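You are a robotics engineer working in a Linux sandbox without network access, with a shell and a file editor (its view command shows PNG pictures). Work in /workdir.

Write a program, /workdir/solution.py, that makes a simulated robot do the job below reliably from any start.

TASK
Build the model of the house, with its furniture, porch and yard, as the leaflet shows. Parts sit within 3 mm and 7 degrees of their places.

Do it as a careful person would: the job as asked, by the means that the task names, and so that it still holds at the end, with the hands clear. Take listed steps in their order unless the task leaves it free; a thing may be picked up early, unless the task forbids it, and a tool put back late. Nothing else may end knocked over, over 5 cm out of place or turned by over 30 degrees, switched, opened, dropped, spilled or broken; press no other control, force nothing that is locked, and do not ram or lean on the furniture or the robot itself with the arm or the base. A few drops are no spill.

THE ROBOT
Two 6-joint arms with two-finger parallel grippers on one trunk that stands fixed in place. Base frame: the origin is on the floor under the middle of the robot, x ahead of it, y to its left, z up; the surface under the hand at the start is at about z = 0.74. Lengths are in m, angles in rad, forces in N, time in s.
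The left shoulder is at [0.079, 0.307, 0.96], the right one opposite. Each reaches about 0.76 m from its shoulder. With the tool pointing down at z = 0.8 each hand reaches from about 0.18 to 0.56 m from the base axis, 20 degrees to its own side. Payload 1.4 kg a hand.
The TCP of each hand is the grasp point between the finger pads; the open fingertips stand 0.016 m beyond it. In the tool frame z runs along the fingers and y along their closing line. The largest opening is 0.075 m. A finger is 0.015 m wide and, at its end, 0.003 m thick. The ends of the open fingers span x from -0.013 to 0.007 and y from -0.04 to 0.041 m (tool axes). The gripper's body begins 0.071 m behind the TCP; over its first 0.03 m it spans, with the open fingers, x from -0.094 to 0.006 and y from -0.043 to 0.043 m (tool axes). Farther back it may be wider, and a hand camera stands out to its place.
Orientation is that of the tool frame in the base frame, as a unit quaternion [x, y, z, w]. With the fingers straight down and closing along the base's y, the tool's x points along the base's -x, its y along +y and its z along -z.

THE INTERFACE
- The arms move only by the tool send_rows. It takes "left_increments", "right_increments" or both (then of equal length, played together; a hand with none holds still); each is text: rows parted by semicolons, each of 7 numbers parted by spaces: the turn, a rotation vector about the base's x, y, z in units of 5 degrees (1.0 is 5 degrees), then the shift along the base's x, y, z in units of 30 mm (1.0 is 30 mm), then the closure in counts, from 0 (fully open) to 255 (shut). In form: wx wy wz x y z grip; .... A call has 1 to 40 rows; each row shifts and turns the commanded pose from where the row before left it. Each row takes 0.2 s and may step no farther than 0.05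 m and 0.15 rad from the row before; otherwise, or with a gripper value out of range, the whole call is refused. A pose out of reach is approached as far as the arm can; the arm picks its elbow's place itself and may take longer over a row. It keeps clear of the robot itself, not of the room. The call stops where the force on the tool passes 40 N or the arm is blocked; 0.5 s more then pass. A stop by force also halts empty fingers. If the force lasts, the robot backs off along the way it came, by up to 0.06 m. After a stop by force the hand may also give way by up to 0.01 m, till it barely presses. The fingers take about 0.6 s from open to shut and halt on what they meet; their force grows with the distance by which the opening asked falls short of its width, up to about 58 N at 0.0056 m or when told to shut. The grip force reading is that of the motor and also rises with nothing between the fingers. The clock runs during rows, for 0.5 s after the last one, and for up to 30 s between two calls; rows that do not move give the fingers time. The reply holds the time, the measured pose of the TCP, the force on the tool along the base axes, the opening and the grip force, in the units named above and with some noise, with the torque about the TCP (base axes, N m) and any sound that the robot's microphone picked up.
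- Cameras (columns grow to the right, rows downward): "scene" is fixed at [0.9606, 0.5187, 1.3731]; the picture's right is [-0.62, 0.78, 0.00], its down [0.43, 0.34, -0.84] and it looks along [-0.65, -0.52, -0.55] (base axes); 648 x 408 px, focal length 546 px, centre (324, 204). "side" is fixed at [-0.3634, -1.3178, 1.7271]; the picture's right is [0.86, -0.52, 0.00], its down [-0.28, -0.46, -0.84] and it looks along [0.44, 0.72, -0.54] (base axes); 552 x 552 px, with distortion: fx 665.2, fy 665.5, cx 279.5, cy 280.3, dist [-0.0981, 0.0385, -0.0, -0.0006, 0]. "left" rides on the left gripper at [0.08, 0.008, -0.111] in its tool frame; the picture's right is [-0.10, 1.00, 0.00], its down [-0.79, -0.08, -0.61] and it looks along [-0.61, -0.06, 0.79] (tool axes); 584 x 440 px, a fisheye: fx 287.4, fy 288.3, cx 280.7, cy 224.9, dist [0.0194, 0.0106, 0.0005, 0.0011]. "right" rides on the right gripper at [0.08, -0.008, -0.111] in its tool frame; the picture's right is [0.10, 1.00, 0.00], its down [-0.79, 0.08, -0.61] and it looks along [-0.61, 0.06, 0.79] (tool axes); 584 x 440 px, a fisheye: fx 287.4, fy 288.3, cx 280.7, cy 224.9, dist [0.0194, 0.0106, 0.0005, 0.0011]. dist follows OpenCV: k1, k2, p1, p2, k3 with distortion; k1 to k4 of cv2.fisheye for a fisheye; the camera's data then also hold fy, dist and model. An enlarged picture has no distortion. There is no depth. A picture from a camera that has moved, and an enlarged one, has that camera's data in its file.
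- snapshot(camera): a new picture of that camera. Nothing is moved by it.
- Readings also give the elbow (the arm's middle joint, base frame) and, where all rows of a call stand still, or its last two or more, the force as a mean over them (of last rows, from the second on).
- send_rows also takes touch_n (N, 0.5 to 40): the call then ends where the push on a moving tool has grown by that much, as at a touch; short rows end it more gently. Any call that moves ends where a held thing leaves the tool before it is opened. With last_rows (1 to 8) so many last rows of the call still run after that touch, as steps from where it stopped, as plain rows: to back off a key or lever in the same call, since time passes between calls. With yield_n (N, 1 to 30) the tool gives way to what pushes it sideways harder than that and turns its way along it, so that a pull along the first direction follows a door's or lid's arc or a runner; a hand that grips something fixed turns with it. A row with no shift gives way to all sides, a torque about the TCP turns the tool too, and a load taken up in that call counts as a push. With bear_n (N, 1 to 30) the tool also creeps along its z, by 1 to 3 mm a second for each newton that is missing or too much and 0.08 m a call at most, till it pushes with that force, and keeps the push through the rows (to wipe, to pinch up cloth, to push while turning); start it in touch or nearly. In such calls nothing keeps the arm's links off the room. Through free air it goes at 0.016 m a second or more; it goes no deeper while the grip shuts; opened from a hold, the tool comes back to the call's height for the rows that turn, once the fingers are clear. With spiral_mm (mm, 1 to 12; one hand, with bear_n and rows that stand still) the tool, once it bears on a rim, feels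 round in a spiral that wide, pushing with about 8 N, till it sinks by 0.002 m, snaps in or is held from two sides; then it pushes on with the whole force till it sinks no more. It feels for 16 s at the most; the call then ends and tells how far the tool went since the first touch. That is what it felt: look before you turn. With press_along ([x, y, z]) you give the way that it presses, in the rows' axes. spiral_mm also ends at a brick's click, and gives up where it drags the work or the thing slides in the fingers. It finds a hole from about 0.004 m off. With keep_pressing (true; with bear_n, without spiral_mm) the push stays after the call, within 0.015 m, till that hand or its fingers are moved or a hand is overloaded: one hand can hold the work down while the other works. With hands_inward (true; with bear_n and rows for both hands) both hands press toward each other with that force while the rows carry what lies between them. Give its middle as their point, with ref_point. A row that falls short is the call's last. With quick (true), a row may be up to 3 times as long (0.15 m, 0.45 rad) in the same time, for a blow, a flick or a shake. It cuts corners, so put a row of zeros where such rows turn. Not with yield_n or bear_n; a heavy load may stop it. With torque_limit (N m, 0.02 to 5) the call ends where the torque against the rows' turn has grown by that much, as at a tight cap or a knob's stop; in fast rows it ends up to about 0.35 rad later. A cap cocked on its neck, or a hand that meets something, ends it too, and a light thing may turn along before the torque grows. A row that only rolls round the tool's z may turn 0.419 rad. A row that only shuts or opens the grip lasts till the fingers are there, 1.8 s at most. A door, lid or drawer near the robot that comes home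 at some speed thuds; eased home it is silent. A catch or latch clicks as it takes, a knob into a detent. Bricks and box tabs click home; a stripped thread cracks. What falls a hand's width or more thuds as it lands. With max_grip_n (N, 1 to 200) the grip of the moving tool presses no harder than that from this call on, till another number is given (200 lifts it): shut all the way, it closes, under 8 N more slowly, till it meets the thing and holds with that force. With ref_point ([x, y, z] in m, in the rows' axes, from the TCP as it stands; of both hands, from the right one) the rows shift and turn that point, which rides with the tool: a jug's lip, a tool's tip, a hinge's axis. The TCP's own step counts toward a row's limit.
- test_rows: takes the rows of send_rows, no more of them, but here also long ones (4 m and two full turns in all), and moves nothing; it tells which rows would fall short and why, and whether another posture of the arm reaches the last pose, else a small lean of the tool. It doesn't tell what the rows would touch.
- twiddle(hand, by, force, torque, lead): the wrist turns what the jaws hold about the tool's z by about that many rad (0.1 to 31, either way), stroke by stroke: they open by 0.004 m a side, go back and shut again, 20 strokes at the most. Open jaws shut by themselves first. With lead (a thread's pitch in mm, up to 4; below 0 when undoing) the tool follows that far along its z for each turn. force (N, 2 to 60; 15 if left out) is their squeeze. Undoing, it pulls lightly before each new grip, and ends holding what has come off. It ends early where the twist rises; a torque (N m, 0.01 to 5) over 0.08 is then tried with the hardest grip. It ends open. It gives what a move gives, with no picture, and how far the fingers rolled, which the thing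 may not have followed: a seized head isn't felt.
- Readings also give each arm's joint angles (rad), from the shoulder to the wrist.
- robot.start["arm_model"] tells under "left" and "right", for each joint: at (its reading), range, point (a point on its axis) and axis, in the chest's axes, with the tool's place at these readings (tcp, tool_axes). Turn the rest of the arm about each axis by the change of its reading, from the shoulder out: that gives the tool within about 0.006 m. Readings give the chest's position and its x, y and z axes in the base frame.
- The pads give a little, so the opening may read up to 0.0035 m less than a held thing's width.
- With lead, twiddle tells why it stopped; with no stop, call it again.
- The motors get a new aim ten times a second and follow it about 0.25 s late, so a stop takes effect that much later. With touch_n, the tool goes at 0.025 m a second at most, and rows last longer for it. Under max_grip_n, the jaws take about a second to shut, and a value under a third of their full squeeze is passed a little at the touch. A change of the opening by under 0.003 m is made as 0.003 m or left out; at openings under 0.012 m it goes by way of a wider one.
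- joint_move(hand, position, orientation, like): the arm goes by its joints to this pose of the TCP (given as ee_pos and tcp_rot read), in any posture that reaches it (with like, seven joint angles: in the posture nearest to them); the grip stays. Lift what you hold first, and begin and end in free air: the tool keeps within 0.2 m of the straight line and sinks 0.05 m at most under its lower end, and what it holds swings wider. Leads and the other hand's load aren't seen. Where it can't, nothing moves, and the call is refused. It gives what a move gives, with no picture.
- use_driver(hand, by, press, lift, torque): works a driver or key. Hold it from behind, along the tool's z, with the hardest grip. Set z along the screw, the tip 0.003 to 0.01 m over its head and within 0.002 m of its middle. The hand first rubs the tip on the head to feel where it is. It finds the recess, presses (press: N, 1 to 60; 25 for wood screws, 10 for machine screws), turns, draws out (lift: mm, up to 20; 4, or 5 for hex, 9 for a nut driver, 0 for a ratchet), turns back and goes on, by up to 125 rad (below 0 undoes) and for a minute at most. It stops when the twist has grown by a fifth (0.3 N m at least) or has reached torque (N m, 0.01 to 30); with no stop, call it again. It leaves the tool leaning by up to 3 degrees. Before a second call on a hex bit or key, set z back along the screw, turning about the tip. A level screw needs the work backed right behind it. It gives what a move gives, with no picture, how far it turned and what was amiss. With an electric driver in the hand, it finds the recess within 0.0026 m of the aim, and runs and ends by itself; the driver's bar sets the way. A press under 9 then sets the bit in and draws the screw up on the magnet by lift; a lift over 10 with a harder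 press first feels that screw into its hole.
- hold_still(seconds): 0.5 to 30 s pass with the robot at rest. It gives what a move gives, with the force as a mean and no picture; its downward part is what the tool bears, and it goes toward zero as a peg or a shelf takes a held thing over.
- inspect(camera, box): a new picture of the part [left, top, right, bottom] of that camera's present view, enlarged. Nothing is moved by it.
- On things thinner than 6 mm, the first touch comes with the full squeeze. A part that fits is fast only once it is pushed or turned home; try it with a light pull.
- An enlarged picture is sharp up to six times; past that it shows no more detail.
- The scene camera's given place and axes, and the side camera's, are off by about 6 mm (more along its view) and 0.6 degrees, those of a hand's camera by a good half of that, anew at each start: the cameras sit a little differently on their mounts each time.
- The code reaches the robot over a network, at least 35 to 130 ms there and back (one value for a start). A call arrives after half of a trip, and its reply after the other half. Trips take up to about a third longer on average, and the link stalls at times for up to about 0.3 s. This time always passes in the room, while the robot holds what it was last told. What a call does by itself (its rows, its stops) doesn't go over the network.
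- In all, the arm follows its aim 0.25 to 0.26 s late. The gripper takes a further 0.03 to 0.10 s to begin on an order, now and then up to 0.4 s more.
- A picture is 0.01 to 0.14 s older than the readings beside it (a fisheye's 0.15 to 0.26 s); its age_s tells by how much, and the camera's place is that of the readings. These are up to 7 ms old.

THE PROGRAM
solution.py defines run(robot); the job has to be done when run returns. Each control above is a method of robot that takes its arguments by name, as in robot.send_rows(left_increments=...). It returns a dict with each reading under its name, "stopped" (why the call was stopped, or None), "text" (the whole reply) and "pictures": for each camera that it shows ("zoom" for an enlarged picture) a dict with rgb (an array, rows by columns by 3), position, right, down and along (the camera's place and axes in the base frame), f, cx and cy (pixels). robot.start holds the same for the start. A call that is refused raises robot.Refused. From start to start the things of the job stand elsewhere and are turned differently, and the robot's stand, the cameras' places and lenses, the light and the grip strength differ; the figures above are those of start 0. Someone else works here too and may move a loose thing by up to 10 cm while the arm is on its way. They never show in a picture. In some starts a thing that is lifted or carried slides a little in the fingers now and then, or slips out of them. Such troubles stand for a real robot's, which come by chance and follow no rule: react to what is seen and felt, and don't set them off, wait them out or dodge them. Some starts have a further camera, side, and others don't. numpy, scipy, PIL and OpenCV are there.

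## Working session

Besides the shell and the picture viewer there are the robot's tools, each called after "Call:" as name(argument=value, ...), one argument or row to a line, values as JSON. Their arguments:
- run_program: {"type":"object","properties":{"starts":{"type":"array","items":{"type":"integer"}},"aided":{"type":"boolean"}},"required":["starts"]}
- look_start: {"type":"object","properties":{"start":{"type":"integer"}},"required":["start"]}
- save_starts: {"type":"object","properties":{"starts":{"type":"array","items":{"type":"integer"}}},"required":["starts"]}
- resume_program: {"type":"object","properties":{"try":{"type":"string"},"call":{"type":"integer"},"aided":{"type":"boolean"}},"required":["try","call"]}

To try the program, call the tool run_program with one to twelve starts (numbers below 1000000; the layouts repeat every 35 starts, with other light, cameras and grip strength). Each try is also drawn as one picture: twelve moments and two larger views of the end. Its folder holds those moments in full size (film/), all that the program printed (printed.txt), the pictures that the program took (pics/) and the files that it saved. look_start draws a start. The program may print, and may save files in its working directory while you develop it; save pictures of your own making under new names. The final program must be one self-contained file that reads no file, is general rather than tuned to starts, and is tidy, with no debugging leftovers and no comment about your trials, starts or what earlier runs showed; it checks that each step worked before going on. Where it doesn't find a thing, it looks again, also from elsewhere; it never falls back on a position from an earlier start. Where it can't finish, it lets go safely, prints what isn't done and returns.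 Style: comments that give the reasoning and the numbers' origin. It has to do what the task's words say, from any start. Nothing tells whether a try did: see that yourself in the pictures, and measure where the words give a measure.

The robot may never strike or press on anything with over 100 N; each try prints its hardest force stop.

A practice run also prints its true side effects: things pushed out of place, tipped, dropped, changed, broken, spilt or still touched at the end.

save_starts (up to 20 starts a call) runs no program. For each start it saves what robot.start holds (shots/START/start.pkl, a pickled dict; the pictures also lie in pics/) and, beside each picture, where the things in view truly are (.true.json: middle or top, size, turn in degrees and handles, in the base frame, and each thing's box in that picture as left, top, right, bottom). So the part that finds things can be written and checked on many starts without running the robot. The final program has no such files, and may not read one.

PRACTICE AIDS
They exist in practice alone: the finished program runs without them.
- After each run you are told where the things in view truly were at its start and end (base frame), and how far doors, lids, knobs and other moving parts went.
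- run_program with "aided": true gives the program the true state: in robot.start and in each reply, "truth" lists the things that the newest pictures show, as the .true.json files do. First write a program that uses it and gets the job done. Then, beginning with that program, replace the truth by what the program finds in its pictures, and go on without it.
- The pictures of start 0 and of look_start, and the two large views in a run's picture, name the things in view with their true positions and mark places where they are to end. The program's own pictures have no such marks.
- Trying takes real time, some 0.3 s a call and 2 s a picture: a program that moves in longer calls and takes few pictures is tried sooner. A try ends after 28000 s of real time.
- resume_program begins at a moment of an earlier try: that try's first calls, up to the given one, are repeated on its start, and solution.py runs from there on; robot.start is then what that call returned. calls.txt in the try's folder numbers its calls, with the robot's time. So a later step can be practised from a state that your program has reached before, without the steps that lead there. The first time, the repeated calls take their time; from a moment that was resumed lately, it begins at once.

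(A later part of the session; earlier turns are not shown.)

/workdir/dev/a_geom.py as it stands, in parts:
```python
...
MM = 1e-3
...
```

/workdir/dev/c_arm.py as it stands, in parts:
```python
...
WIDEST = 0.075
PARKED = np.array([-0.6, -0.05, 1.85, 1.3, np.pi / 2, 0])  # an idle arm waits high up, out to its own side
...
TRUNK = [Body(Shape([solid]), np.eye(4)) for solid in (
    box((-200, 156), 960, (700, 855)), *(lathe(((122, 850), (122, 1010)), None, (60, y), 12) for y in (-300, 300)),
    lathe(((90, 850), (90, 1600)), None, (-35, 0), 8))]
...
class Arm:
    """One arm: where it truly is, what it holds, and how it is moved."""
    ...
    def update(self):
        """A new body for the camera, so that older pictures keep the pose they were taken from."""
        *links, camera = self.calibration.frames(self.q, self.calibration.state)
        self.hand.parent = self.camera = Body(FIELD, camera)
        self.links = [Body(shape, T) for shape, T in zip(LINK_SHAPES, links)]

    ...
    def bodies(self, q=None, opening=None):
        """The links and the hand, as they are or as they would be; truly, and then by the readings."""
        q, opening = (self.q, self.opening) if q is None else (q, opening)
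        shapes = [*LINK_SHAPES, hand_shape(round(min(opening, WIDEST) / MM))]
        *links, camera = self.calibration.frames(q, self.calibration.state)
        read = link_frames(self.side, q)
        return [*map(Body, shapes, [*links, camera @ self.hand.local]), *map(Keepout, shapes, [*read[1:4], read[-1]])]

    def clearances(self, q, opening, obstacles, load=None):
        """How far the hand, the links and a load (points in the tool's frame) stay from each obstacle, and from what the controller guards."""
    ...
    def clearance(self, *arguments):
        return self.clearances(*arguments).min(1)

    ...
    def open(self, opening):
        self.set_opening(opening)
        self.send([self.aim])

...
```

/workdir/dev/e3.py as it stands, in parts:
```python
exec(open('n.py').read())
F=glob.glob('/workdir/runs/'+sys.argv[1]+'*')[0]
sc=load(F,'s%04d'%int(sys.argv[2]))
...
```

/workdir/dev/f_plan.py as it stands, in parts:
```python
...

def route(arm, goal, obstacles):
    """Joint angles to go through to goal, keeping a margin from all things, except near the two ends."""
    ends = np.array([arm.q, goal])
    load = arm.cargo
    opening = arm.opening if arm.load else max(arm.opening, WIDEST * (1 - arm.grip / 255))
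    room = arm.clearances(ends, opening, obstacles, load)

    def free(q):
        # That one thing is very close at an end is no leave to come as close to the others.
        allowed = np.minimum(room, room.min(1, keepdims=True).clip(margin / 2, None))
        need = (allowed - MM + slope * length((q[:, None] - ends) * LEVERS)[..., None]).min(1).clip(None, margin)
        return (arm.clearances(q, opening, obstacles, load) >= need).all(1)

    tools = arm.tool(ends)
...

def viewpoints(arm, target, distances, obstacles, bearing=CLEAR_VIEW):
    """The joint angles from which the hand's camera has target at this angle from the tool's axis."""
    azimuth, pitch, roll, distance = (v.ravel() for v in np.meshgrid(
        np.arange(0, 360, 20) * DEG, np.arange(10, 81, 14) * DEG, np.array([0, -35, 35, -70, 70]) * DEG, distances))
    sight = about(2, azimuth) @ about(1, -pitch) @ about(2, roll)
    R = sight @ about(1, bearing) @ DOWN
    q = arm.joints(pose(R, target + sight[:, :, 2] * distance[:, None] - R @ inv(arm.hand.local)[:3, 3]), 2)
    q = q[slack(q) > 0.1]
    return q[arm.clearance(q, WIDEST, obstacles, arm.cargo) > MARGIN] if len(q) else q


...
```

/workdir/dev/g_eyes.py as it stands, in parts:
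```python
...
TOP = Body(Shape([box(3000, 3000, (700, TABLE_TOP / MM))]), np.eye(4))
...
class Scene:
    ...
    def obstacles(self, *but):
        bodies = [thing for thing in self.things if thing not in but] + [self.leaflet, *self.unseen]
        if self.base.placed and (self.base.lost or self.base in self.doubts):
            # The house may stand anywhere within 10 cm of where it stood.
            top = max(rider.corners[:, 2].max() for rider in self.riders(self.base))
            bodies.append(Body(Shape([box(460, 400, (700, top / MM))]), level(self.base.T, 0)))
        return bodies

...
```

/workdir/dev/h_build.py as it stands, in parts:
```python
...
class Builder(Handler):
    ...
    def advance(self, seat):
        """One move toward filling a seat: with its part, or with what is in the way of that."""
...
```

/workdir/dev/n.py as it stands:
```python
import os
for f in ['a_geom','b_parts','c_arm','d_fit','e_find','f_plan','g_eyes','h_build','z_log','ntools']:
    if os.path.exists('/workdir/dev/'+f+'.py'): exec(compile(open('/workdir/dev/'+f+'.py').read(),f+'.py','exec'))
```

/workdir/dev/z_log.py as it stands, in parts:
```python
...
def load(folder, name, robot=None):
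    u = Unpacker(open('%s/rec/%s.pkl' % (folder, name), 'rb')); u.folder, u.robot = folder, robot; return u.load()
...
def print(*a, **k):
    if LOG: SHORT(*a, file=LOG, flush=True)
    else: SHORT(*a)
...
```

```bash
cd /workdir/dev; cat > e4.py <<'E'
exec(open('n.py').read())
src=open('old11/f_plan.py').read(); i=src.index('def route'); j=src.index('def viewpoints')
def old_clear(self,q,opening,obstacles,load=None):
    c=self.clearances(q,opening,obstacles,load)
    g=sum(isinstance(b,Keepout) for b in obstacles); nb=2*g+len(TRUNK)+1
    return np.stack([c[:,:-nb].min(1),c[:,-nb:].min(1)],-1)
Arm.old_clear=old_clear
exec(src[i:j].replace('def route','def old_route').replace('arm.clearances','arm.old_clear'))
class Done(Exception): pass
rows=[]
for F in sorted(sum((glob.glob('/workdir/runs/'+a+'*') for a in sys.argv[1:]),[])):
  for s in sorted(glob.glob(F+'/rec/s0*.pkl')):
    sc=load(F,os.path.basename(s)[:-4])
    if len(sc.done)>=20 or sc.doubtful or sc.missing: continue
    def go(arm,goal):
        obs=sc.obstacles(arm.load)+arm.other.bodies(); things=[t for t in sc.obstacles(arm.load) if t not in (TOP,sc.tray,sc.base)]
        op=arm.opening if arm.load else max(arm.opening, WIDEST*(1-arm.grip/255)); out=[]
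        ends=arm.clearance(np.array([arm.q,goal]),op,things,arm.cargo).min()
        for f in (old_route,route):
            t=time.time()
            try:
                p=f(arm,goal,obs); dt=time.time()-t
                qs=np.vstack([np.linspace(a,b,40) for a,b in itertools.pairwise([arm.q,*p])])
                out+=[len(p),dt,arm.clearance(qs,op,things,arm.cargo).min()/MM]
            except NoWay: out+=[0,time.time()-t,np.nan]
        rows.append([ends/MM]+out)
        if out[2]<min(ends/MM-1.5,4) or not out[5]>=min(ends/MM-1.5,4) or out[4]>3: print(os.path.basename(F),s[-9:-4],arm.name,np.round(rows[-1],1),flush=True)
        arm.q=np.array(goal); arm.update()
        if not np.allclose(goal,PARKED): raise Done
    sc.go=go
    try: sc.advance(sc.seats[len(sc.done)])
    except (Trouble,Done,AttributeError) as e: pass
r=np.array(rows); print(len(r),'noway',(r[:,1]==0).sum(),(r[:,4]==0).sum(),'mean',np.nanmean(r,0).round(2), 'p5',np.nanpercentile(r,5,axis=0).round(1))
E
(timeout 560 python3 e4.py 033_start81 033_start79 033_start12 033_start48 033_start103 > /tmp/o1 2>&1 &) ; timeout 560 python3 e4.py 033_start105 033_start106 033_start85 033_start14 033_start16 > /tmp/o2 2>&1; sleep 10; cat /tmp/o1 /tmp/o2
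```

```text
 TAKE c0 left sofa (364.2 421.7 746.8 yaw -162.1 lean 2.1) width 49.6 lean 18 [ 0.  7. 12.]
 PUT c0 left sofa seat (370.1 -120.9 771.0 yaw 166.6 lean 0.0) lean 20
 TAKE c0 left table (202.7 337.2 756.7 yaw 89.8 lean 0.5) width 25.6 lean 10 [ 0. -0. 18.]
 TAKE c0 left table (202.7 337.2 756.7 yaw 89.8 lean 0.5) width 25.6 lean 10 [ 0. -0. 18.]
 PUT c0 left table SPOT (264.7 -10.9 778.6 yaw -89.8 lean 0.0) lean 10
 TAKE c0 right table (322.5 2.3 778.8 yaw -36.3 lean 0.2) width 25.6 lean 0 [ 0.  0. 18.]
 PUT c0 right table seat (314.4 -95.8 771.1 yaw 166.5 lean 0.1) lean 1
 TAKE c0 left doorway_w (232.3 201.9 761.2 yaw 89.9 lean 0.1) width 6.0 lean 0 [ 0.  0. 46.]
 PUT c0 left doorway_w seat (357.8 -52.3 771.1 yaw 166.5 lean 0.1) lean 0
 TAKE c0 left long_bric (322.3 201.8 761.1 yaw 89.9 lean 0.1) width 6.0 lean 20 [ 0.  0. 46.]
 PUT c0 left long_bric seat (333.1 -154.1 771.3 yaw -13.3 lean 0.0) lean 20
 TAKE c0 left short_bri (427.2 136.7 761.1 yaw -0.1 lean 0.1) width 6.0 lean 10 [-0.  0. 46.]
 PUT c0 left short_bri seat (274.9 -87.3 771.4 yaw -103.3 lean 0.1) lean 10
 TAKE c0 left short_bri (427.3 226.7 761.0 yaw -0.1 lean 0.1) width 6.0 lean 40 [26.  0. 46.]
 PUT c0 left short_bri seat (415.0 -119.3 771.2 yaw 76.6 lean 0.1) lean 40
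 TAKE c0 right column (456.5 -438.3 761.9 yaw 89.9 lean 0.1) width 10.0 lean 0 [ 0.  0. 36.]
 PUT c0 right column seat (382.8 -29.9 771.2 yaw 166.6 lean 0.1) lean 0
 TAKE c0 right column (246.5 -438.1 762.1 yaw 89.9 lean 0.1) width 10.0 lean 0 [ 0.  0. 36.]
 PUT c0 right column seat (345.8 -20.8 771.2 yaw 166.6 lean 0.1) lean 0
 TAKE c0 left porch_roo (283.2 329.0 749.2 yaw 64.1 lean 1.1) width 30.0 lean 1 [ 0.  0. 11.]
 PUT c0 left porch_roo seat (364.8 -25.0 820.7 yaw 166.5 lean 0.2) lean 0
 TAKE c0 right sign (191.0 -438.0 762.2 yaw 89.9 lean 0.1) width 36.0 lean 0 [ 0.  0. 30.]
 PUT c0 right sign seat (283.1 12.1 771.2 yaw 166.6 lean 0.2) lean 0
 TAKE c0 right tree (401.5 -438.2 762.0 yaw 89.9 lean 0.1) width 25.5 lean 0 [ 0.  0. 28.]
 PUT c0 right tree seat (465.3 -34.8 771.0 yaw 166.6 lean 0.2) lean 0
 TAKE c0 right tree (301.5 -438.1 762.1 yaw 89.9 lean 0.1) width 25.5 lean 10 [-0.  0. 28.]
 PUT c0 right tree seat (232.5 -110.7 771.4 yaw 166.5 lean 0.2) lean 10
 TAKE c0 right upper_flo (221.2 -298.2 756.8 yaw -90.2 lean 0.4) width 21.8 lean 10 [ 0.  0. 42.]
 TAKE c0 right upper_flo (221.2 -298.2 756.8 yaw -90.2 lean 0.4) width 21.8 lean 10 [ 0.  0. 42.]
 PUT c0 right upper_flo SPOT (243.0 -250.1 757.0 yaw -104.9 lean 0.1) lean 10
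 TAKE c0 right upper_flo (226.8 -317.7 757.3 yaw -105.2 lean 0.3) width 31.6 lean 0 [ 0.  0. 42.]
 PUT c0 right upper_flo seat (345.9 -101.9 833.3 yaw 166.4 lean 0.2) lean 0
 TAKE c0 left bed (446.2 438.7 747.4 yaw -73.4 lean 1.5) width 48.3 lean 11 [0. 0. 9.]
 TAKE c0 left bed (446.2 438.7 747.4 yaw -73.4 lean 1.5) width 48.3 lean 11 [0. 0. 9.]
 PUT c0 left bed seat (304.3 -93.5 844.5 yaw 166.5 lean 0.1) lean 10
 TAKE c0 left long_blue (277.3 201.9 761.2 yaw 89.9 lean 0.1) width 6.0 lean 10 [ 0.  0. 46.]
 PUT c0 left long_blue seat (357.3 -53.0 844.3 yaw 166.4 lean 0.1) lean 10
 TAKE c0 right long_blue (187.3 202.0 761.3 yaw 89.9 lean 0.1) width 6.0 lean 14 [-0.  0. 56.]
 PUT c0 right long_blue seat (333.0 -153.9 844.5 yaw -13.5 lean 0.1) lean 14
 TAKE c0 left short_blu (427.3 181.7 761.0 yaw -0.1 lean 0.1) width 6.0 lean 20 [-0.  0. 46.]
 PUT c0 left short_blu seat (275.4 -86.6 844.3 yaw -103.7 lean 0.3) lean 20
 TAKE c0 left short_blu (427.4 271.7 760.9 yaw -0.1 lean 0.1) width 6.0 lean 50 [13.  0. 46.]
 PUT c0 left short_blu seat (415.0 -119.9 844.2 yaw 76.5 lean 0.3) lean 51
 PUT c0 left short_blu SPOT (427.7 136.8 760.6 yaw -0.3 lean 0.2) lean 44
 TAKE c0 right short_blu (426.1 136.7 761.1 yaw -0.3 lean 0.2) width 6.0 lean 40 [13.  0. 46.]
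033_start103 s0779 left [11.   0.   2.2  nan  0.   1.7  nan]
 PUT c0 right short_blu seat (415.5 -120.5 844.5 yaw 76.3 lean 0.3) lean 40
 TAKE c0 right roof (406.6 -303.3 755.5 yaw 89.9 lean 0.7) width 24.0 lean 19 [ 0.  0. 59.]
 TAKE c0 right roof (406.6 -303.3 755.5 yaw 89.9 lean 0.7) width 24.0 lean 19 [ 0.  0. 59.]
 PUT c0 right roof seat (345.0 -102.6 906.1 yaw 166.4 lean 0.3) lean 20
 TAKE c0 right chimney_p (283.5 -403.8 758.0 yaw -20.7 lean 3.4) width 15.5 lean 17 [-0. -0. 11.]
 TAKE c0 right chimney_p (283.5 -403.8 758.0 yaw -20.7 lean 3.4) width 15.5 lean 17 [-0. -0. 11.]
 PUT c0 right chimney_p seat (345.4 -102.6 978.4 yaw 166.2 lean 0.2) lean 20
 TAKE c0 left sofa (509.2 415.4 747.8 yaw 8.3 lean 2.2) width 49.6 lean 2 [ 0.  1. 10.]
 PUT c0 left sofa seat (394.8 -21.8 771.1 yaw -90.0 lean 0.0) lean 0
 TAKE c0 left table (225.2 334.9 756.7 yaw 89.9 lean 0.1) width 25.6 lean 10 [ 0. -0. 18.]
 PUT c0 left table SPOT (299.0 9.8 778.6 yaw -65.6 lean 0.0) lean 10
 TAKE c0 right table (293.2 -1.9 779.1 yaw 117.4 lean 0.4) width 25.6 lean 0 [ 0.  0. 18.]
 PUT c0 right table seat (383.1 -82.4 771.1 yaw -90.0 lean 0.0) lean 0
 TAKE c0 left doorway_w (254.5 199.5 761.2 yaw 90.1 lean 0.1) width 6.0 lean 10 [ 0. -0. 46.]
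 PUT c0 left doorway_w seat (331.2 -50.4 771.1 yaw -90.0 lean 0.0) lean 10
 TAKE c0 left long_bric (344.5 199.8 761.3 yaw 90.1 lean 0.1) width 6.0 lean 20 [ 0. -0. 46.]
 PUT c0 left long_bric seat (435.2 -50.3 771.2 yaw 90.0 lean 0.0) lean 20
 TAKE c0 left short_bri (449.9 135.0 761.2 yaw 0.3 lean 0.2) width 6.0 lean 30 [-0.  0. 46.]
 PUT c0 left short_bri seat (383.3 -122.4 771.2 yaw 0.1 lean 0.0) lean 30
 TAKE c0 left short_bri (449.4 225.0 761.4 yaw 0.1 lean 0.1) width 6.0 lean 10 [-0.  0. 46.]
 PUT c0 left short_bri seat (382.6 21.7 771.3 yaw -179.8 lean 0.0) lean 10
 TAKE c0 right column (271.2 -440.4 761.5 yaw 90.1 lean 0.1) width 10.0 lean 0 [ 0.  0. 36.]
 PUT c0 right column seat (302.9 -31.8 771.3 yaw -89.8 lean 0.1) lean 0
 TAKE c0 right column (481.2 -439.9 761.8 yaw 90.1 lean 0.1) width 10.0 lean 0 [ 0.  0. 36.]
 PUT c0 right column seat (302.8 -69.5 771.2 yaw -90.0 lean 0.1) lean 0
 TAKE c0 left porch_roo (523.6 343.8 749.4 yaw 164.7 lean 0.2) width 58.0 lean 0 [ 0.  0. 10.]
 PUT c0 left porch_roo seat (302.8 -50.7 820.9 yaw -89.9 lean 0.1) lean 0
 TAKE c0 right sign (215.7 -440.6 761.5 yaw 90.1 lean 0.1) width 36.0 lean 10 [ 0.  0. 30.]
 PUT c0 right sign seat (285.2 -138.4 771.2 yaw -90.0 lean 0.1) lean 10
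 TAKE c0 right tree (326.2 -440.3 761.6 yaw 90.1 lean 0.1) width 25.5 lean 0 [ 0.  0. 28.]
 PUT c0 right tree seat (290.1 50.7 771.3 yaw -90.0 lean 0.1) lean 0
 TAKE c0 right tree (426.2 -440.0 761.7 yaw 90.1 lean 0.1) width 25.5 lean 0 [ 0.  0. 28.]
033_start12 s0533 right [9.3 0.  2.  nan 0.  1.8 nan]
 PUT c0 right tree seat (417.7 -158.4 771.2 yaw -89.9 lean 0.1) lean 0
 TAKE c0 right upper_flo (244.9 -300.7 756.6 yaw -90.1 lean 0.6) width 31.6 lean 10 [ 0.  0. 42.]
 TAKE c0 right upper_flo (244.9 -300.7 756.6 yaw -90.1 lean 0.6) width 31.6 lean 10 [ 0.  0. 42.]
 TAKE c0 right upper_flo (244.9 -300.7 756.6 yaw -90.1 lean 0.6) width 31.6 lean 10 [ 0.  0. 42.]
 PUT c0 right upper_flo seat (383.1 -50.1 833.3 yaw -90.0 lean 0.1) lean 10
 TAKE c0 left bed (372.5 323.2 756.9 yaw 159.7 lean 1.2) width 48.3 lean 21 [0. 0. 9.]
 TAKE c0 left bed (372.5 323.2 756.9 yaw 159.7 lean 1.2) width 48.3 lean 21 [0. 0. 9.]
 PUT c0 left bed SPOT (401.4 -16.9 852.1 yaw -132.8 lean 0.2) lean 21
 TAKE c0 right bed (370.4 -14.7 851.6 yaw 115.4 lean 0.5) width 48.3 lean 1 [0. 0. 9.]
 PUT c0 right bed seat (383.4 -91.5 844.1 yaw -89.9 lean 0.2) lean 0
 TAKE c0 left long_blue (299.5 199.6 761.2 yaw 90.1 lean 0.1) width 6.0 lean 20 [ 0. -0. 46.]
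 PUT c0 left long_blue seat (331.1 -49.5 844.1 yaw -90.1 lean 0.2) lean 20
 TAKE c0 right long_blue (209.5 199.4 761.1 yaw 90.1 lean 0.1) width 6.0 lean 20 [-0.  0. 54.]
 PUT c0 right long_blue seat (434.9 -48.8 844.6 yaw 90.1 lean 0.2) lean 20
 TAKE c0 left short_blu (449.5 180.0 761.4 yaw 0.1 lean 0.1) width 6.0 lean 40 [-0.  0. 46.]
 PUT c0 left short_blu seat (383.2 -120.6 844.0 yaw 0.1 lean 0.1) lean 41
 TAKE c0 left short_blu (449.3 270.0 761.3 yaw 0.1 lean 0.1) width 6.0 lean 20 [-0.  0. 46.]
 PUT c0 left short_blu seat (382.4 23.1 844.5 yaw -179.8 lean 0.1) lean 20
 TAKE c0 right roof (430.3 -305.3 755.4 yaw 90.0 lean 0.5) width 24.0 lean 20 [ 0.  0. 59.]
 TAKE c0 right roof (430.3 -305.3 755.4 yaw 90.0 lean 0.5) width 24.0 lean 20 [ 0.  0. 59.]
 TAKE c0 right roof (430.3 -305.3 755.4 yaw 90.0 lean 0.5) width 24.0 lean 20 [ 0.  0. 59.]
 PUT c0 right roof seat (382.6 -49.2 906.4 yaw -90.2 lean 0.2) lean 20
 TAKE c0 right chimney_p (376.2 -440.2 761.7 yaw 90.1 lean 0.1) width 15.5 lean 20 [ 0.  0. 11.]
 TAKE c0 right chimney_p (376.2 -440.2 761.7 yaw 90.1 lean 0.1) width 15.5 lean 20 [-0.  0. 11.]
 TAKE c0 left sofa (406.0 374.3 747.9 yaw 175.6 lean 0.8) width 49.6 lean 19 [ 0.  7. 12.]
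 PUT c0 left sofa seat (439.0 -61.6 771.1 yaw -90.5 lean 0.0) lean 20
 TAKE c0 left table (273.2 295.7 756.8 yaw 89.5 lean 1.2) width 49.4 lean 31 [ 0.  0. 18.]
 PUT c0 left table seat (425.9 -122.4 771.2 yaw -90.7 lean 0.1) lean 30
 TAKE c0 left doorway_w (301.3 161.3 761.4 yaw 89.4 lean 0.1) width 6.0 lean 10 [ 0. -0. 46.]
 PUT c0 left doorway_w seat (374.3 -89.7 771.1 yaw -90.6 lean 0.1) lean 10
 TAKE c0 right long_bric (391.3 160.4 761.5 yaw 89.4 lean 0.1) width 6.0 lean 30 [-0.  0. 46.]
 PUT c0 right long_bric seat (478.3 -90.6 771.3 yaw 89.3 lean 0.1) lean 30
 TAKE c0 right short_bri (495.6 94.2 761.7 yaw -0.6 lean 0.1) width 6.0 lean 40 [-0.  0. 54.]
 PUT c0 right short_bri seat (426.0 -162.1 771.2 yaw -0.6 lean 0.1) lean 40
 TAKE c0 left short_bri (496.6 184.2 761.7 yaw -0.6 lean 0.1) width 6.0 lean 20 [-0.  0. 46.]
 PUT c0 left short_bri seat (426.8 -17.8 771.4 yaw 179.4 lean 0.1) lean 20
 TAKE c0 right column (309.5 -478.8 761.3 yaw 89.4 lean 0.1) width 10.0 lean 0 [ 0.  0. 36.]
 PUT c0 right column seat (346.3 -70.3 771.2 yaw -90.6 lean 0.1) lean 0
 TAKE c0 right column (519.5 -481.1 761.6 yaw 89.4 lean 0.1) width 10.0 lean 20 [ 0.  0. 36.]
 PUT c0 right column seat (345.6 -108.3 771.1 yaw -90.6 lean 0.1) lean 20
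 TAKE c0 left porch_roo (556.4 355.4 750.3 yaw 16.5 lean 0.5) width 58.0 lean 10 [ 0.  0. 10.]
 PUT c0 left porch_roo seat (345.9 -89.2 820.8 yaw -90.5 lean 0.1) lean 10
 TAKE c0 right sign (254.0 -478.2 761.2 yaw 89.4 lean 0.1) width 5.4 lean 0 [ 0.  0. 28.]
 PUT c0 right sign seat (327.2 -177.2 771.1 yaw -90.7 lean 0.1) lean 0
 TAKE c0 right tree (364.5 -479.4 761.4 yaw 89.4 lean 0.1) width 25.5 lean 0 [ 0.  0. 28.]
 PUT c0 right tree seat (334.2 11.9 771.1 yaw -90.7 lean 0.1) lean 0
 TAKE c0 right tree (464.5 -480.5 761.5 yaw 89.4 lean 0.1) width 25.5 lean 10 [ 0. -0. 28.]
 PUT c0 right tree seat (458.9 -197.9 771.5 yaw -90.7 lean 0.2) lean 10
 TAKE c0 right upper_flo (285.9 -338.7 756.6 yaw -90.7 lean 0.1) width 21.8 lean 10 [ 0. -0. 42.]
 TAKE c0 right upper_flo (285.9 -338.7 756.6 yaw -90.7 lean 0.1) width 21.8 lean 10 [ 0. -0. 42.]
 PUT c0 right upper_flo seat (426.5 -89.8 833.2 yaw -90.7 lean 0.1) lean 10
 TAKE c0 left bed (538.3 292.0 757.3 yaw 41.3 lean 0.6) width 48.3 lean 19 [-0.  0.  9.]
 TAKE c0 left bed (538.3 292.0 757.3 yaw 41.3 lean 0.6) width 48.3 lean 19 [-0.  0.  9.]
 PUT c0 left bed SPOT (418.8 -60.1 852.1 yaw -83.0 lean 0.2) lean 20
 TAKE c0 right bed (416.8 -54.1 851.8 yaw -81.8 lean 2.2) width 48.3 lean 12 [0. 0. 9.]
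 PUT c0 right bed seat (426.4 -131.9 844.2 yaw -90.4 lean 0.1) lean 10
 TAKE c0 left long_blue (346.3 160.8 761.4 yaw 89.4 lean 0.1) width 6.0 lean 20 [ 0. -0. 46.]
 PUT c0 left long_blue seat (374.9 -89.7 844.4 yaw -90.5 lean 0.1) lean 20
 TAKE c0 right long_blue (256.3 161.8 761.3 yaw 89.4 lean 0.1) width 6.0 lean 30 [-0.  0. 46.]
 PUT c0 right long_blue seat (478.7 -90.2 844.9 yaw 89.6 lean 0.3) lean 30
 TAKE c0 right short_blu (496.1 139.2 761.7 yaw -0.6 lean 0.1) width 6.0 lean 50 [-0.  0. 46.]
 PUT c0 right short_blu seat (426.5 -162.1 844.4 yaw -0.5 lean 0.2) lean 50
 TAKE c0 left short_blu (497.0 229.2 761.7 yaw -0.6 lean 0.1) width 6.0 lean 30 [-0.  0. 46.]
 PUT c0 left short_blu seat (427.2 -18.2 844.0 yaw 179.4 lean 0.2) lean 31
 TAKE c0 right roof (471.1 -346.0 755.4 yaw 89.3 lean 0.6) width 24.0 lean 29 [ 0.  0. 59.]
 TAKE c0 right roof (471.1 -346.0 755.4 yaw 89.3 lean 0.6) width 24.0 lean 29 [ 0.  0. 59.]
 PUT c0 right roof seat (426.3 -90.1 906.1 yaw -90.4 lean 0.2) lean 30
 TAKE c0 right chimney_p (384.8 -345.2 756.2 yaw 51.7 lean 0.7) width 15.5 lean 30 [ 0.  0. 11.]
 TAKE c0 right chimney_p (384.8 -345.2 756.2 yaw 51.7 lean 0.7) width 15.5 lean 30 [ 0.  0. 11.]
 PUT c0 right chimney_p seat (427.0 -90.9 978.4 yaw 89.3 lean 0.2) lean 30
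 TAKE c0 left sofa (406.5 290.0 756.3 yaw 103.9 lean 0.1) width 49.6 lean 0 [ 0.  1. 10.]
 PUT c0 left sofa SPOT (334.4 -34.5 778.6 yaw 59.6 lean 0.0) lean 0
 TAKE c0 right sofa (344.6 -10.9 777.9 yaw 59.0 lean 1.4) width 49.6 lean 1 [ 0.  1. 10.]
 PUT c0 right sofa seat (423.8 -76.2 771.1 yaw -90.0 lean 0.0) lean 0
 TAKE c0 left table (274.0 337.8 756.8 yaw 9.1 lean 0.4) width 25.6 lean 0 [ 0.  0. 18.]
 PUT c0 left table SPOT (351.1 -0.5 778.6 yaw -3.5 lean 0.0) lean 0
 TAKE c0 right table (349.2 -16.3 779.0 yaw -52.8 lean 0.7) width 25.6 lean 1 [ 0.  0. 18.]
 PUT c0 right table seat (411.3 -136.2 771.2 yaw -90.1 lean 0.1) lean 0
 TAKE c0 right doorway_w (284.0 146.1 761.2 yaw 89.9 lean 0.0) width 6.0 lean 10 [-14.   0.  46.]
 PUT c0 right doorway_w seat (359.6 -103.8 771.2 yaw -90.2 lean 0.0) lean 10
 TAKE c0 right long_bric (374.0 146.0 761.3 yaw 89.9 lean 0.0) width 6.0 lean 30 [-0.  0. 46.]
 PUT c0 right long_bric seat (463.8 -104.1 771.2 yaw 89.9 lean 0.0) lean 30
 TAKE c0 right short_bri (478.9 80.8 761.4 yaw -0.1 lean 0.0) width 6.0 lean 30 [-13.   0.  46.]
 PUT c0 right short_bri seat (411.6 -176.2 771.2 yaw -0.1 lean 0.0) lean 30
 TAKE c0 left short_bri (479.0 170.8 761.4 yaw -0.1 lean 0.0) width 6.0 lean 20 [-0.  0. 46.]
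 PUT c0 left short_bri seat (411.5 -32.8 771.3 yaw 179.9 lean 0.0) lean 20
 TAKE c0 right column (298.2 -493.9 761.4 yaw 89.9 lean 0.0) width 10.0 lean 0 [ 0.  0. 36.]
 PUT c0 right column seat (331.5 -85.1 771.3 yaw -90.1 lean 0.0) lean 0
 TAKE c0 right column (508.2 -494.2 761.6 yaw 89.9 lean 0.0) width 10.0 lean 10 [ 0.  0. 36.]
 PUT c0 right column seat (331.1 -122.7 771.3 yaw -90.1 lean 0.1) lean 10
 TAKE c0 left porch_roo (338.4 360.5 746.4 yaw 79.6 lean 11.8) width 30.0 lean 2 [-0.  0. 11.]
 PUT c0 left porch_roo seat (331.2 -103.9 820.9 yaw -89.9 lean 0.0) lean 10
 TAKE c0 right sign (242.7 -493.9 761.4 yaw 89.9 lean 0.0) width 5.4 lean 0 [ 0.  0. 28.]
 PUT c0 right sign seat (313.0 -191.5 771.3 yaw -90.2 lean 0.1) lean 0
 TAKE c0 right tree (360.4 -384.2 758.2 yaw 20.5 lean 0.3) width 25.5 lean 0 [ 0.  0. 28.]
 PUT c0 right tree seat (317.6 -2.9 771.3 yaw -90.0 lean 0.1) lean 0
 TAKE c0 right tree (467.2 -473.8 757.8 yaw 21.0 lean 0.2) width 25.5 lean 0 [ 0.  0. 28.]
 PUT c0 right tree seat (445.4 -212.1 771.5 yaw -90.1 lean 0.1) lean 0
 TAKE c0 right upper_flo (273.1 -353.8 756.5 yaw -90.2 lean 0.3) width 31.6 lean 10 [ 0.  0. 42.]
 TAKE c0 right upper_flo (273.1 -353.8 756.5 yaw -90.2 lean 0.3) width 31.6 lean 10 [ 0.  0. 42.]
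 PUT c0 right upper_flo seat (411.7 -103.9 833.3 yaw -90.2 lean 0.1) lean 10
< truncated lines 181-304 >
 PUT c0 right column seat (296.9 -83.0 771.4 yaw -89.5 lean 0.1) lean 0
 TAKE c0 left porch_roo (512.0 345.5 749.9 yaw 54.3 lean 0.5) width 58.0 lean 1 [ 0.  0. 10.]
 PUT c0 left porch_roo seat (297.0 -64.4 821.0 yaw -89.5 lean 0.1) lean 0
 TAKE c0 right sign (212.5 -455.0 761.3 yaw 90.5 lean 0.1) width 36.0 lean 0 [ 0.  0. 30.]
 PUT c0 right sign seat (280.2 -152.4 771.2 yaw -89.4 lean 0.1) lean 0
 TAKE c0 right tree (422.9 -453.0 761.5 yaw 90.5 lean 0.1) width 25.5 lean 0 [ 0.  0. 28.]
 PUT c0 right tree seat (282.9 36.9 771.6 yaw -89.5 lean 0.1) lean 0
 TAKE c0 right tree (376.9 -474.0 758.0 yaw 29.3 lean 0.2) width 25.5 lean 0 [ 0.  0. 28.]
 PUT c0 right tree seat (412.5 -171.3 771.3 yaw -89.5 lean 0.1) lean 0
 TAKE c0 right upper_flo (240.5 -315.0 756.2 yaw -89.5 lean 0.3) width 21.8 lean 10 [ 0.  0. 42.]
 TAKE c0 right upper_flo (240.5 -315.0 756.2 yaw -89.5 lean 0.3) width 21.8 lean 10 [ 0.  0. 42.]
 PUT c0 right upper_flo seat (377.0 -63.0 833.3 yaw -89.5 lean 0.2) lean 10
 TAKE c0 left bed (409.3 351.8 757.5 yaw 16.7 lean 0.6) width 48.3 lean 19 [-0.  0.  9.]
 TAKE c0 left bed (409.3 351.8 757.5 yaw 16.7 lean 0.6) width 48.3 lean 19 [-0.  0.  9.]
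 PUT c0 left bed seat (378.4 -105.3 844.5 yaw -89.4 lean 0.2) lean 20
 TAKE c0 left long_blue (291.8 185.8 761.4 yaw 90.5 lean 0.1) width 6.0 lean 10 [ 0. -0. 46.]
 PUT c0 left long_blue seat (325.7 -63.1 845.1 yaw -89.4 lean 0.1) lean 10
 TAKE c0 left long_blue (201.8 185.0 761.3 yaw 90.5 lean 0.1) width 6.0 lean 20 [ 0. -0. 54.]
 PUT c0 left long_blue seat (430.0 -61.7 844.6 yaw 90.9 lean 0.2) lean 20
 TAKE c0 left short_blu (442.0 167.2 761.6 yaw 0.5 lean 0.1) width 6.0 lean 40 [-0.  0. 46.]
 TAKE c0 left short_blu (442.0 167.2 761.6 yaw 0.5 lean 0.1) width 6.0 lean 40 [-0.  0. 46.]
 PUT c0 left short_blu seat (377.0 -135.9 844.4 yaw 0.3 lean 0.2) lean 40
 TAKE c0 left short_blu (441.2 257.2 761.6 yaw 0.5 lean 0.1) width 6.0 lean 20 [-0.  0. 46.]
 PUT c0 left short_blu seat (376.3 8.2 844.3 yaw -179.6 lean 0.2) lean 20
 TAKE c0 right roof (426.5 -318.1 755.9 yaw 90.5 lean 0.4) width 24.0 lean 20 [ 0.  0. 59.]
 TAKE c0 right roof (426.5 -318.1 755.9 yaw 90.5 lean 0.4) width 24.0 lean 20 [ 0.  0. 59.]
 PUT c0 right roof seat (376.8 -63.3 906.7 yaw -89.6 lean 0.4) lean 20
 TAKE c0 right chimney_p (333.2 -358.0 757.3 yaw -13.9 lean 0.1) width 15.5 lean 20 [ 0. -0. 11.]
 TAKE c0 right chimney_p (333.2 -358.0 757.3 yaw -13.9 lean 0.1) width 15.5 lean 20 [-0. -0. 11.]
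 PUT c0 right chimney_p seat (378.5 -64.4 978.7 yaw 90.0 lean 0.2) lean 20
 TAKE c0 left sofa (495.5 374.5 757.4 yaw 168.7 lean 0.7) width 49.6 lean 1 [ 0.  1. 10.]
 PUT c0 left sofa seat (382.3 -14.4 771.1 yaw -90.3 lean 0.0) lean 0
 TAKE c0 left table (213.0 342.4 757.2 yaw 89.9 lean 1.1) width 25.6 lean 10 [ 0. -0. 18.]
 PUT c0 left table SPOT (286.1 24.7 778.7 yaw 146.5 lean 0.0) lean 10
 TAKE c0 right table (286.4 31.9 779.1 yaw 89.2 lean 0.2) width 25.6 lean 0 [ 0.  0. 18.]
 PUT c0 right table seat (369.4 -74.8 771.3 yaw -90.2 lean 0.1) lean 0
 TAKE c0 left doorway_w (242.7 207.8 761.4 yaw 89.8 lean 0.1) width 6.0 lean 10 [ 0. -0. 46.]
 PUT c0 left doorway_w seat (317.6 -42.5 771.3 yaw -90.3 lean 0.1) lean 10
 TAKE c0 left long_bric (332.7 207.4 761.5 yaw 89.8 lean 0.1) width 6.0 lean 20 [ 0. -0. 46.]
 PUT c0 left long_bric seat (422.1 -43.3 771.3 yaw 89.7 lean 0.1) lean 20
 TAKE c0 left short_bri (437.5 142.0 761.6 yaw -0.2 lean 0.1) width 6.0 lean 30 [-0.  0. 46.]
 PUT c0 left short_bri seat (369.6 -114.7 771.3 yaw -0.2 lean 0.0) lean 30
 TAKE c0 left short_bri (437.8 232.0 761.7 yaw -0.2 lean 0.1) width 6.0 lean 10 [-0.  0. 46.]
 PUT c0 left short_bri seat (370.0 29.2 771.3 yaw 179.7 lean 0.0) lean 10
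 TAKE c0 right column (255.1 -432.3 761.1 yaw 89.8 lean 0.1) width 10.0 lean 0 [ 0.  0. 36.]
 PUT c0 right column seat (289.8 -23.2 771.3 yaw -90.2 lean 0.0) lean 0
 TAKE c0 right column (465.1 -433.2 761.5 yaw 89.8 lean 0.1) width 10.0 lean 0 [ 0.  0. 36.]
 PUT c0 right column seat (289.2 -61.3 771.2 yaw -90.1 lean 0.1) lean 0
 TAKE c0 left porch_roo (539.3 313.7 745.6 yaw 21.7 lean 8.1) width 58.0 lean 28 [ 0.  0. 10.]
 PUT c0 left porch_roo seat (289.3 -42.6 820.8 yaw -90.2 lean 0.1) lean 30
 TAKE c0 right sign (199.6 -432.1 761.1 yaw 89.8 lean 0.1) width 36.0 lean 10 [ 0.  0. 30.]
 PUT c0 right sign seat (271.3 -130.4 771.1 yaw -90.3 lean 0.1) lean 10
 TAKE c0 right tree (316.9 -405.1 757.6 yaw 24.7 lean 0.2) width 25.5 lean 0 [ 0.  0. 28.]
 PUT c0 right tree seat (276.2 58.3 771.2 yaw -90.2 lean 0.2) lean 0
 TAKE c0 right tree (410.1 -432.9 761.4 yaw 89.8 lean 0.1) width 25.5 lean 0 [ 0.  0. 28.]
 PUT c0 right tree seat (403.5 -151.2 771.2 yaw -90.3 lean 0.2) lean 0
 TAKE c0 left upper_flo (230.4 -292.2 756.6 yaw -90.3 lean 0.1) width 31.6 lean 40 [-0.  0. 42.]
 TAKE c0 right upper_flo (230.4 -292.2 756.6 yaw -90.3 lean 0.1) width 21.8 lean 10 [ 0.  0. 42.]
 PUT c0 right upper_flo seat (369.6 -42.4 833.4 yaw -90.3 lean 0.2) lean 10
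 TAKE c0 left bed (383.4 437.0 748.5 yaw -91.7 lean 0.9) width 48.3 lean 10 [0. 0. 9.]
 TAKE c0 left bed (383.4 437.0 748.5 yaw -91.7 lean 0.9) width 27.6 lean 21 [ 0. -0.  9.]
 PUT c0 left bed SPOT (310.0 348.6 756.8 yaw -57.3 lean 0.0) lean 10
 TAKE c0 left bed (429.4 362.3 757.7 yaw -23.6 lean 1.7) width 48.3 lean 19 [-0.  0.  9.]
 PUT c0 left bed seat (370.1 -84.6 844.4 yaw -90.2 lean 0.3) lean 20
 TAKE c0 left long_blue (287.7 207.6 761.4 yaw 89.8 lean 0.1) width 6.0 lean 10 [ 0.  0. 46.]
 PUT c0 left long_blue seat (318.5 -42.2 844.1 yaw -90.2 lean 0.1) lean 10
 TAKE c0 left long_blue (197.7 207.9 761.3 yaw 89.8 lean 0.1) width 6.0 lean 20 [14.  0. 46.]
 PUT c0 left long_blue seat (422.4 -42.4 844.6 yaw 89.8 lean 0.2) lean 20
 TAKE c0 left short_blu (437.6 187.0 761.7 yaw -0.2 lean 0.1) width 6.0 lean 40 [-0.  0. 46.]
 PUT c0 left short_blu seat (369.9 -114.7 844.4 yaw -0.3 lean 0.1) lean 40
 TAKE c0 left short_blu (438.0 277.0 761.7 yaw -0.2 lean 0.1) width 6.0 lean 20 [-0.  0. 46.]
 PUT c0 left short_blu seat (370.3 29.8 844.3 yaw 179.8 lean 0.1) lean 20
 TAKE c0 right roof (415.6 -298.2 755.8 yaw 89.7 lean 0.4) width 24.0 lean 20 [ 0.  0. 59.]
 TAKE c0 right roof (415.6 -298.2 755.8 yaw 89.7 lean 0.4) width 24.0 lean 20 [ 0.  0. 59.]
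 PUT c0 right roof seat (370.1 -41.8 906.8 yaw -90.3 lean 0.1) lean 20
 TAKE c0 right chimney_p (360.1 -432.7 761.3 yaw 89.8 lean 0.1) width 15.5 lean 20 [ 0. -0. 11.]
 TAKE c0 right chimney_p (360.1 -432.7 761.3 yaw 89.8 lean 0.1) width 15.5 lean 20 [ 0. -0. 11.]
 PUT c0 right chimney_p seat (370.8 -43.2 978.3 yaw 89.6 lean 0.1) lean 20
 TAKE c0 left sofa (547.6 368.6 748.0 yaw -35.7 lean 2.2) width 49.6 lean 10 [ 0.  1. 10.]
 PUT c0 left sofa seat (415.4 -68.8 771.0 yaw -90.8 lean 0.0) lean 10
 TAKE c0 left table (249.8 289.6 757.3 yaw 89.2 lean 0.8) width 49.4 lean 19 [-0.  0. 18.]
 PUT c0 left table seat (402.5 -129.7 771.1 yaw -90.8 lean 0.0) lean 20
 TAKE c0 left doorway_w (278.2 154.4 761.3 yaw 89.2 lean 0.0) width 6.0 lean 10 [ 0. -0. 46.]
 PUT c0 left doorway_w seat (350.5 -96.4 771.1 yaw -90.8 lean 0.1) lean 10
 TAKE c0 right long_bric (368.2 153.1 761.4 yaw 89.2 lean 0.0) width 6.0 lean 30 [-0.  0. 46.]
 PUT c0 right long_bric seat (454.5 -97.8 771.2 yaw 89.2 lean 0.1) lean 30
 TAKE c0 right short_bri (472.3 86.7 761.5 yaw -0.8 lean 0.0) width 6.0 lean 30 [-13.   0.  46.]
 PUT c0 right short_bri seat (401.2 -168.9 771.2 yaw -0.8 lean 0.1) lean 30
 TAKE c0 left short_bri (473.6 176.7 761.5 yaw -0.8 lean 0.0) width 6.0 lean 10 [-0.  0. 46.]
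 PUT c0 left short_bri seat (403.9 -25.9 771.3 yaw 179.0 lean 0.1) lean 10
 TAKE c0 right column (284.3 -485.8 761.2 yaw 89.2 lean 0.0) width 10.0 lean 0 [ 0.  0. 36.]
 PUT c0 right column seat (322.6 -76.9 771.1 yaw -90.7 lean 0.0) lean 0
 TAKE c0 right column (494.3 -488.7 761.4 yaw 89.2 lean 0.0) width 10.0 lean 10 [ 0. -0. 36.]
 PUT c0 right column seat (322.0 -114.7 771.2 yaw -90.7 lean 0.1) lean 10
 TAKE c0 left porch_roo (471.6 345.3 749.4 yaw -173.4 lean 0.7) width 58.0 lean 10 [ 0. -0. 10.]
 PUT c0 left porch_roo seat (322.5 -95.9 820.7 yaw -90.7 lean 0.1) lean 10
 TAKE c0 right sign (228.8 -485.0 761.2 yaw 89.2 lean 0.0) width 5.4 lean 20 [-0.  0. 28.]
 PUT c0 right sign seat (303.0 -183.3 771.0 yaw -90.8 lean 0.1) lean 20
 TAKE c0 right tree (339.3 -486.5 761.3 yaw 89.2 lean 0.0) width 25.5 lean 0 [ 0.  0. 28.]
 PUT c0 right tree seat (311.2 5.9 771.0 yaw -90.7 lean 0.1) lean 0
 TAKE c0 right tree (439.3 -487.9 761.4 yaw 89.2 lean 0.0) width 25.5 lean 0 [ 0.  0. 28.]
 PUT c0 right tree seat (435.6 -205.0 771.4 yaw -90.8 lean 0.1) lean 0
 TAKE c0 right upper_flo (261.4 -345.3 756.6 yaw -90.8 lean 0.1) width 21.8 lean 10 [ 0. -0. 42.]
 TAKE c0 right upper_flo (261.4 -345.3 756.6 yaw -90.8 lean 0.1) width 21.8 lean 10 [ 0. -0. 42.]
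 PUT c0 right upper_flo seat (402.7 -96.7 833.2 yaw -90.8 lean 0.1) lean 10
 TAKE c0 left bed (361.4 316.9 757.3 yaw 138.2 lean 0.5) width 48.3 lean 10 [0. 0. 9.]
 TAKE c0 left bed (361.4 316.9 757.3 yaw 138.2 lean 0.5) width 48.3 lean 20 [0. 0. 9.]
 PUT c0 left bed SPOT (386.9 -60.6 851.9 yaw 110.8 lean 0.2) lean 20
 TAKE c0 right bed (396.7 -58.9 851.9 yaw 106.7 lean 1.1) width 48.3 lean 1 [0. 0. 9.]
 PUT c0 right bed seat (401.8 -139.1 844.3 yaw -91.2 lean 0.2) lean 0
 TAKE c0 right long_blue (323.2 153.7 761.4 yaw 89.2 lean 0.0) width 6.0 lean 20 [-0.  0. 46.]
 PUT c0 right long_blue seat (351.4 -96.2 844.4 yaw -91.0 lean 0.2) lean 20
 TAKE c0 right long_blue (233.2 155.0 761.3 yaw 89.2 lean 0.0) width 6.0 lean 20 [-0.  0. 46.]
033_start16 s0700 left [28.6  2.   4.7 28.6  2.   5.2 28.6]
 PUT c0 right long_blue seat (454.9 -98.0 844.6 yaw 88.9 lean 0.3) lean 20
 TAKE c0 right short_blu (472.9 131.7 761.5 yaw -0.8 lean 0.0) width 6.0 lean 40 [-13.   0.  46.]
 TAKE c0 right short_blu (472.9 131.7 761.5 yaw -0.8 lean 0.0) width 6.0 lean 40 [-13.   0.  46.]
 TAKE c0 right short_blu (472.9 131.7 761.5 yaw -0.8 lean 0.0) width 6.0 lean 40 [-13.   0.  46.]
 PUT c0 right short_blu seat (401.5 -168.5 844.2 yaw -1.2 lean 0.1) lean 40
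 TAKE c0 left short_blu (474.2 221.7 761.5 yaw -0.8 lean 0.0) width 6.0 lean 20 [-0.  0. 46.]
 PUT c0 left short_blu seat (404.6 -25.0 844.7 yaw 178.8 lean 0.2) lean 20
 TAKE c0 right roof (430.4 -353.6 755.6 yaw 70.8 lean 0.4) width 24.0 lean 20 [ 0.  0. 59.]
 TAKE c0 right roof (430.4 -353.6 755.6 yaw 70.8 lean 0.4) width 24.0 lean 20 [ 0.  0. 59.]
 PUT c0 right roof seat (402.5 -96.1 906.2 yaw -91.1 lean 0.6) lean 21
 TAKE c0 right chimney_p (257.9 -451.2 756.4 yaw -21.9 lean 0.3) width 15.5 lean 20 [ 0.  0. 11.]
 TAKE c0 right chimney_p (257.9 -451.2 756.4 yaw -21.9 lean 0.3) width 15.5 lean 20 [ 0.  0. 11.]
 PUT c0 right chimney_p seat (402.8 -95.6 978.3 yaw 88.9 lean 0.1) lean 20
 TAKE c0 left sofa (472.9 307.7 756.5 yaw 165.6 lean 0.5) width 49.6 lean 10 [ 0.  1. 10.]
 PUT c0 left sofa SPOT (370.3 -57.6 778.5 yaw 44.6 lean 0.0) lean 10
 TAKE c0 right sofa (377.2 -24.6 778.5 yaw 37.7 lean 0.9) width 49.6 lean 9 [ 0.  1. 10.]
 PUT c0 right sofa seat (480.8 -67.8 771.1 yaw -90.0 lean 0.0) lean 10
 TAKE c0 left table (337.6 336.5 756.8 yaw 108.1 lean 0.3) width 49.4 lean 40 [ 0.  0. 18.]
 PUT c0 left table seat (469.4 -127.1 771.1 yaw -89.9 lean 0.0) lean 40
 TAKE c0 right doorway_w (341.0 154.2 761.1 yaw 90.0 lean 0.1) width 6.0 lean 20 [-0.  0. 46.]
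 PUT c0 right doorway_w seat (416.9 -95.9 771.1 yaw -90.2 lean 0.1) lean 21
 TAKE c0 right long_bric (431.0 154.1 761.3 yaw 90.0 lean 0.1) width 6.0 lean 40 [-0.  0. 46.]
 PUT c0 right long_bric seat (520.7 -96.2 771.2 yaw 89.9 lean 0.1) lean 40
 TAKE c0 right short_bri (536.0 89.0 761.5 yaw -0.0 lean 0.1) width 6.0 lean 50 [26.  0. 46.]
 PUT c0 right short_bri seat (468.5 -168.0 771.2 yaw 0.0 lean 0.0) lean 51
 TAKE c0 left short_bri (536.0 179.0 761.5 yaw -0.0 lean 0.1) width 6.0 lean 30 [-0.  0. 46.]
 PUT c0 left short_bri seat (468.7 -24.0 771.3 yaw 180.0 lean 0.1) lean 30
 TAKE c0 right column (355.5 -485.8 761.5 yaw 90.0 lean 0.1) width 10.0 lean 0 [ 0.  0. 36.]
 PUT c0 right column seat (388.9 -77.2 771.3 yaw -89.9 lean 0.0) lean 0
 TAKE c0 right column (565.5 -486.0 761.9 yaw 90.0 lean 0.1) width 10.0 lean 30 [ 0.  0. 36.]
 PUT c0 right column seat (388.2 -115.1 771.3 yaw -90.1 lean 0.1) lean 30
 TAKE c0 left porch_roo (553.8 388.5 740.5 yaw 171.5 lean 0.3) width 58.0 lean 30 [ 0.  0. 10.]
033_start85 s0452 right [ 4.2  1.   0.3 -0.2  2.   0.9  4.2]
 PUT c0 left porch_roo seat (388.3 -95.9 820.9 yaw -90.0 lean 0.1) lean 30
 TAKE c0 right sign (300.0 -485.8 761.3 yaw 90.0 lean 0.1) width 5.4 lean 0 [ 0.  0. 28.]
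 PUT c0 right sign seat (370.6 -183.7 771.3 yaw -90.1 lean 0.1) lean 0
 TAKE c0 right tree (414.0 -455.3 758.0 yaw 14.2 lean 0.5) width 25.5 lean 1 [ 0.  0. 28.]
 PUT c0 right tree seat (374.9 4.7 771.4 yaw -90.0 lean 0.1) lean 0
 TAKE c0 right tree (529.0 -465.7 757.9 yaw -1.7 lean 0.3) width 25.5 lean 20 [-0.  0. 28.]
 PUT c0 right tree seat (502.1 -203.4 771.3 yaw -90.2 lean 0.1) lean 20
 TAKE c0 right upper_flo (330.5 -346.2 756.7 yaw -90.1 lean 0.1) width 21.8 lean 20 [ 0. -0. 42.]
 TAKE c0 right upper_flo (330.5 -346.2 756.7 yaw -90.1 lean 0.1) width 21.8 lean 20 [ 0. -0. 42.]
 PUT c0 right upper_flo seat (468.9 -95.2 833.2 yaw -90.1 lean 0.1) lean 20
 TAKE c0 left bed (639.7 334.8 748.7 yaw -156.6 lean 0.6) width 48.3 lean 30 [0. 0. 9.]
 TAKE c0 left bed (639.7 334.8 748.7 yaw -156.6 lean 0.6) width 48.3 lean 30 [0. 0. 9.]
 PUT c0 left bed SPOT (283.1 -124.6 756.2 yaw 95.7 lean 0.2) lean 29
 TAKE c0 right bed (306.9 -135.7 756.8 yaw 138.2 lean 1.7) width 48.3 lean 8 [0. 0. 9.]
 PUT c0 right bed seat (469.2 -137.4 844.3 yaw -90.1 lean 0.3) lean 10
 TAKE c0 left long_blue (386.9 154.1 763.2 yaw 90.0 lean 24.8) width 6.0 lean 54 [-42.   0.  46.]
 TAKE c0 right long_blue (296.0 154.2 761.0 yaw 90.0 lean 0.1) width 6.0 lean 20 [-0.  0. 46.]
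 PUT c0 right long_blue seat (417.7 -95.6 844.4 yaw -90.0 lean 0.1) lean 20
 TAKE c0 left short_blu (536.0 134.0 761.5 yaw -0.0 lean 0.1) width 6.0 lean 20 [-0.  0. 46.]
 PUT c0 left short_blu SPOT (535.8 134.6 761.4 yaw 0.1 lean 0.1) lean 20
 TAKE c0 left short_blu (535.2 89.6 762.0 yaw 0.3 lean 0.2) width 6.0 lean 20 [-0.  0. 46.]
 PUT c0 left short_blu SPOT (535.6 89.5 761.7 yaw -0.0 lean 0.2) lean 20
 TAKE c0 left long_blue (390.7 153.9 764.5 yaw 89.9 lean 89.1) width 62.0 lean 5 [-67.   5.  31.]
 PUT c0 right long_blue seat (521.8 -95.4 844.6 yaw 89.9 lean 0.2) lean 30
 TAKE c0 left short_blu (535.9 179.7 762.1 yaw 0.1 lean 0.3) width 6.0 lean 20 [-0.  0. 46.]
 TAKE c0 left short_blu (536.3 181.2 762.9 yaw -0.1 lean 24.2) width 6.0 lean 31 [-13.   0.  46.]
 PUT c0 left short_blu SPOT (536.3 89.6 761.5 yaw 0.0 lean 0.2) lean 20
 TAKE c0 right short_blu (536.6 88.6 762.0 yaw 0.1 lean 0.2) width 6.0 lean 50 [13.  0. 46.]
033_start85 s0983 left [9.4 0.  0.9 nan 0.  1.  nan]
 PUT c0 right short_blu seat (469.6 -167.5 844.7 yaw -0.2 lean 0.2) lean 50
324 noway 1 1 mean [20.    1.97  0.21 19.    1.98  0.19 19.03] p5 [9.1 1.  0.  8.8 1.  0.  8.8]
```

```bash
grep -hv "^ TAKE\|^ PUT" /tmp/o1 /tmp/o2 | cut -c1-160
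```

```text
033_start103 s0779 left [11.   0.   2.2  nan  0.   1.7  nan]
033_start12 s0533 right [9.3 0.  2.  nan 0.  1.8 nan]
033_start81 s0538 right [ 8.4  3.   0.3 -2.3  2.   1.3  5.9]
033_start81 s0720 right [8.6 3.  2.4 8.6 4.  3.1 8.6]
312 noway 2 2 mean [19.29  1.96  0.18 18.47  1.96  0.18 18.5 ] p5 [6.9 1.  0.  5.3 1.  0.  5.5]
033_start16 s0700 left [28.6  2.   4.7 28.6  2.   5.2 28.6]
033_start85 s0452 right [ 4.2  1.   0.3 -0.2  2.   0.9  4.2]
033_start85 s0983 left [9.4 0.  0.9 nan 0.  1.  nan]
324 noway 1 1 mean [20.    1.97  0.21 19.    1.98  0.19 19.03] p5 [9.1 1.  0.  8.8 1.  0.  8.8]
```

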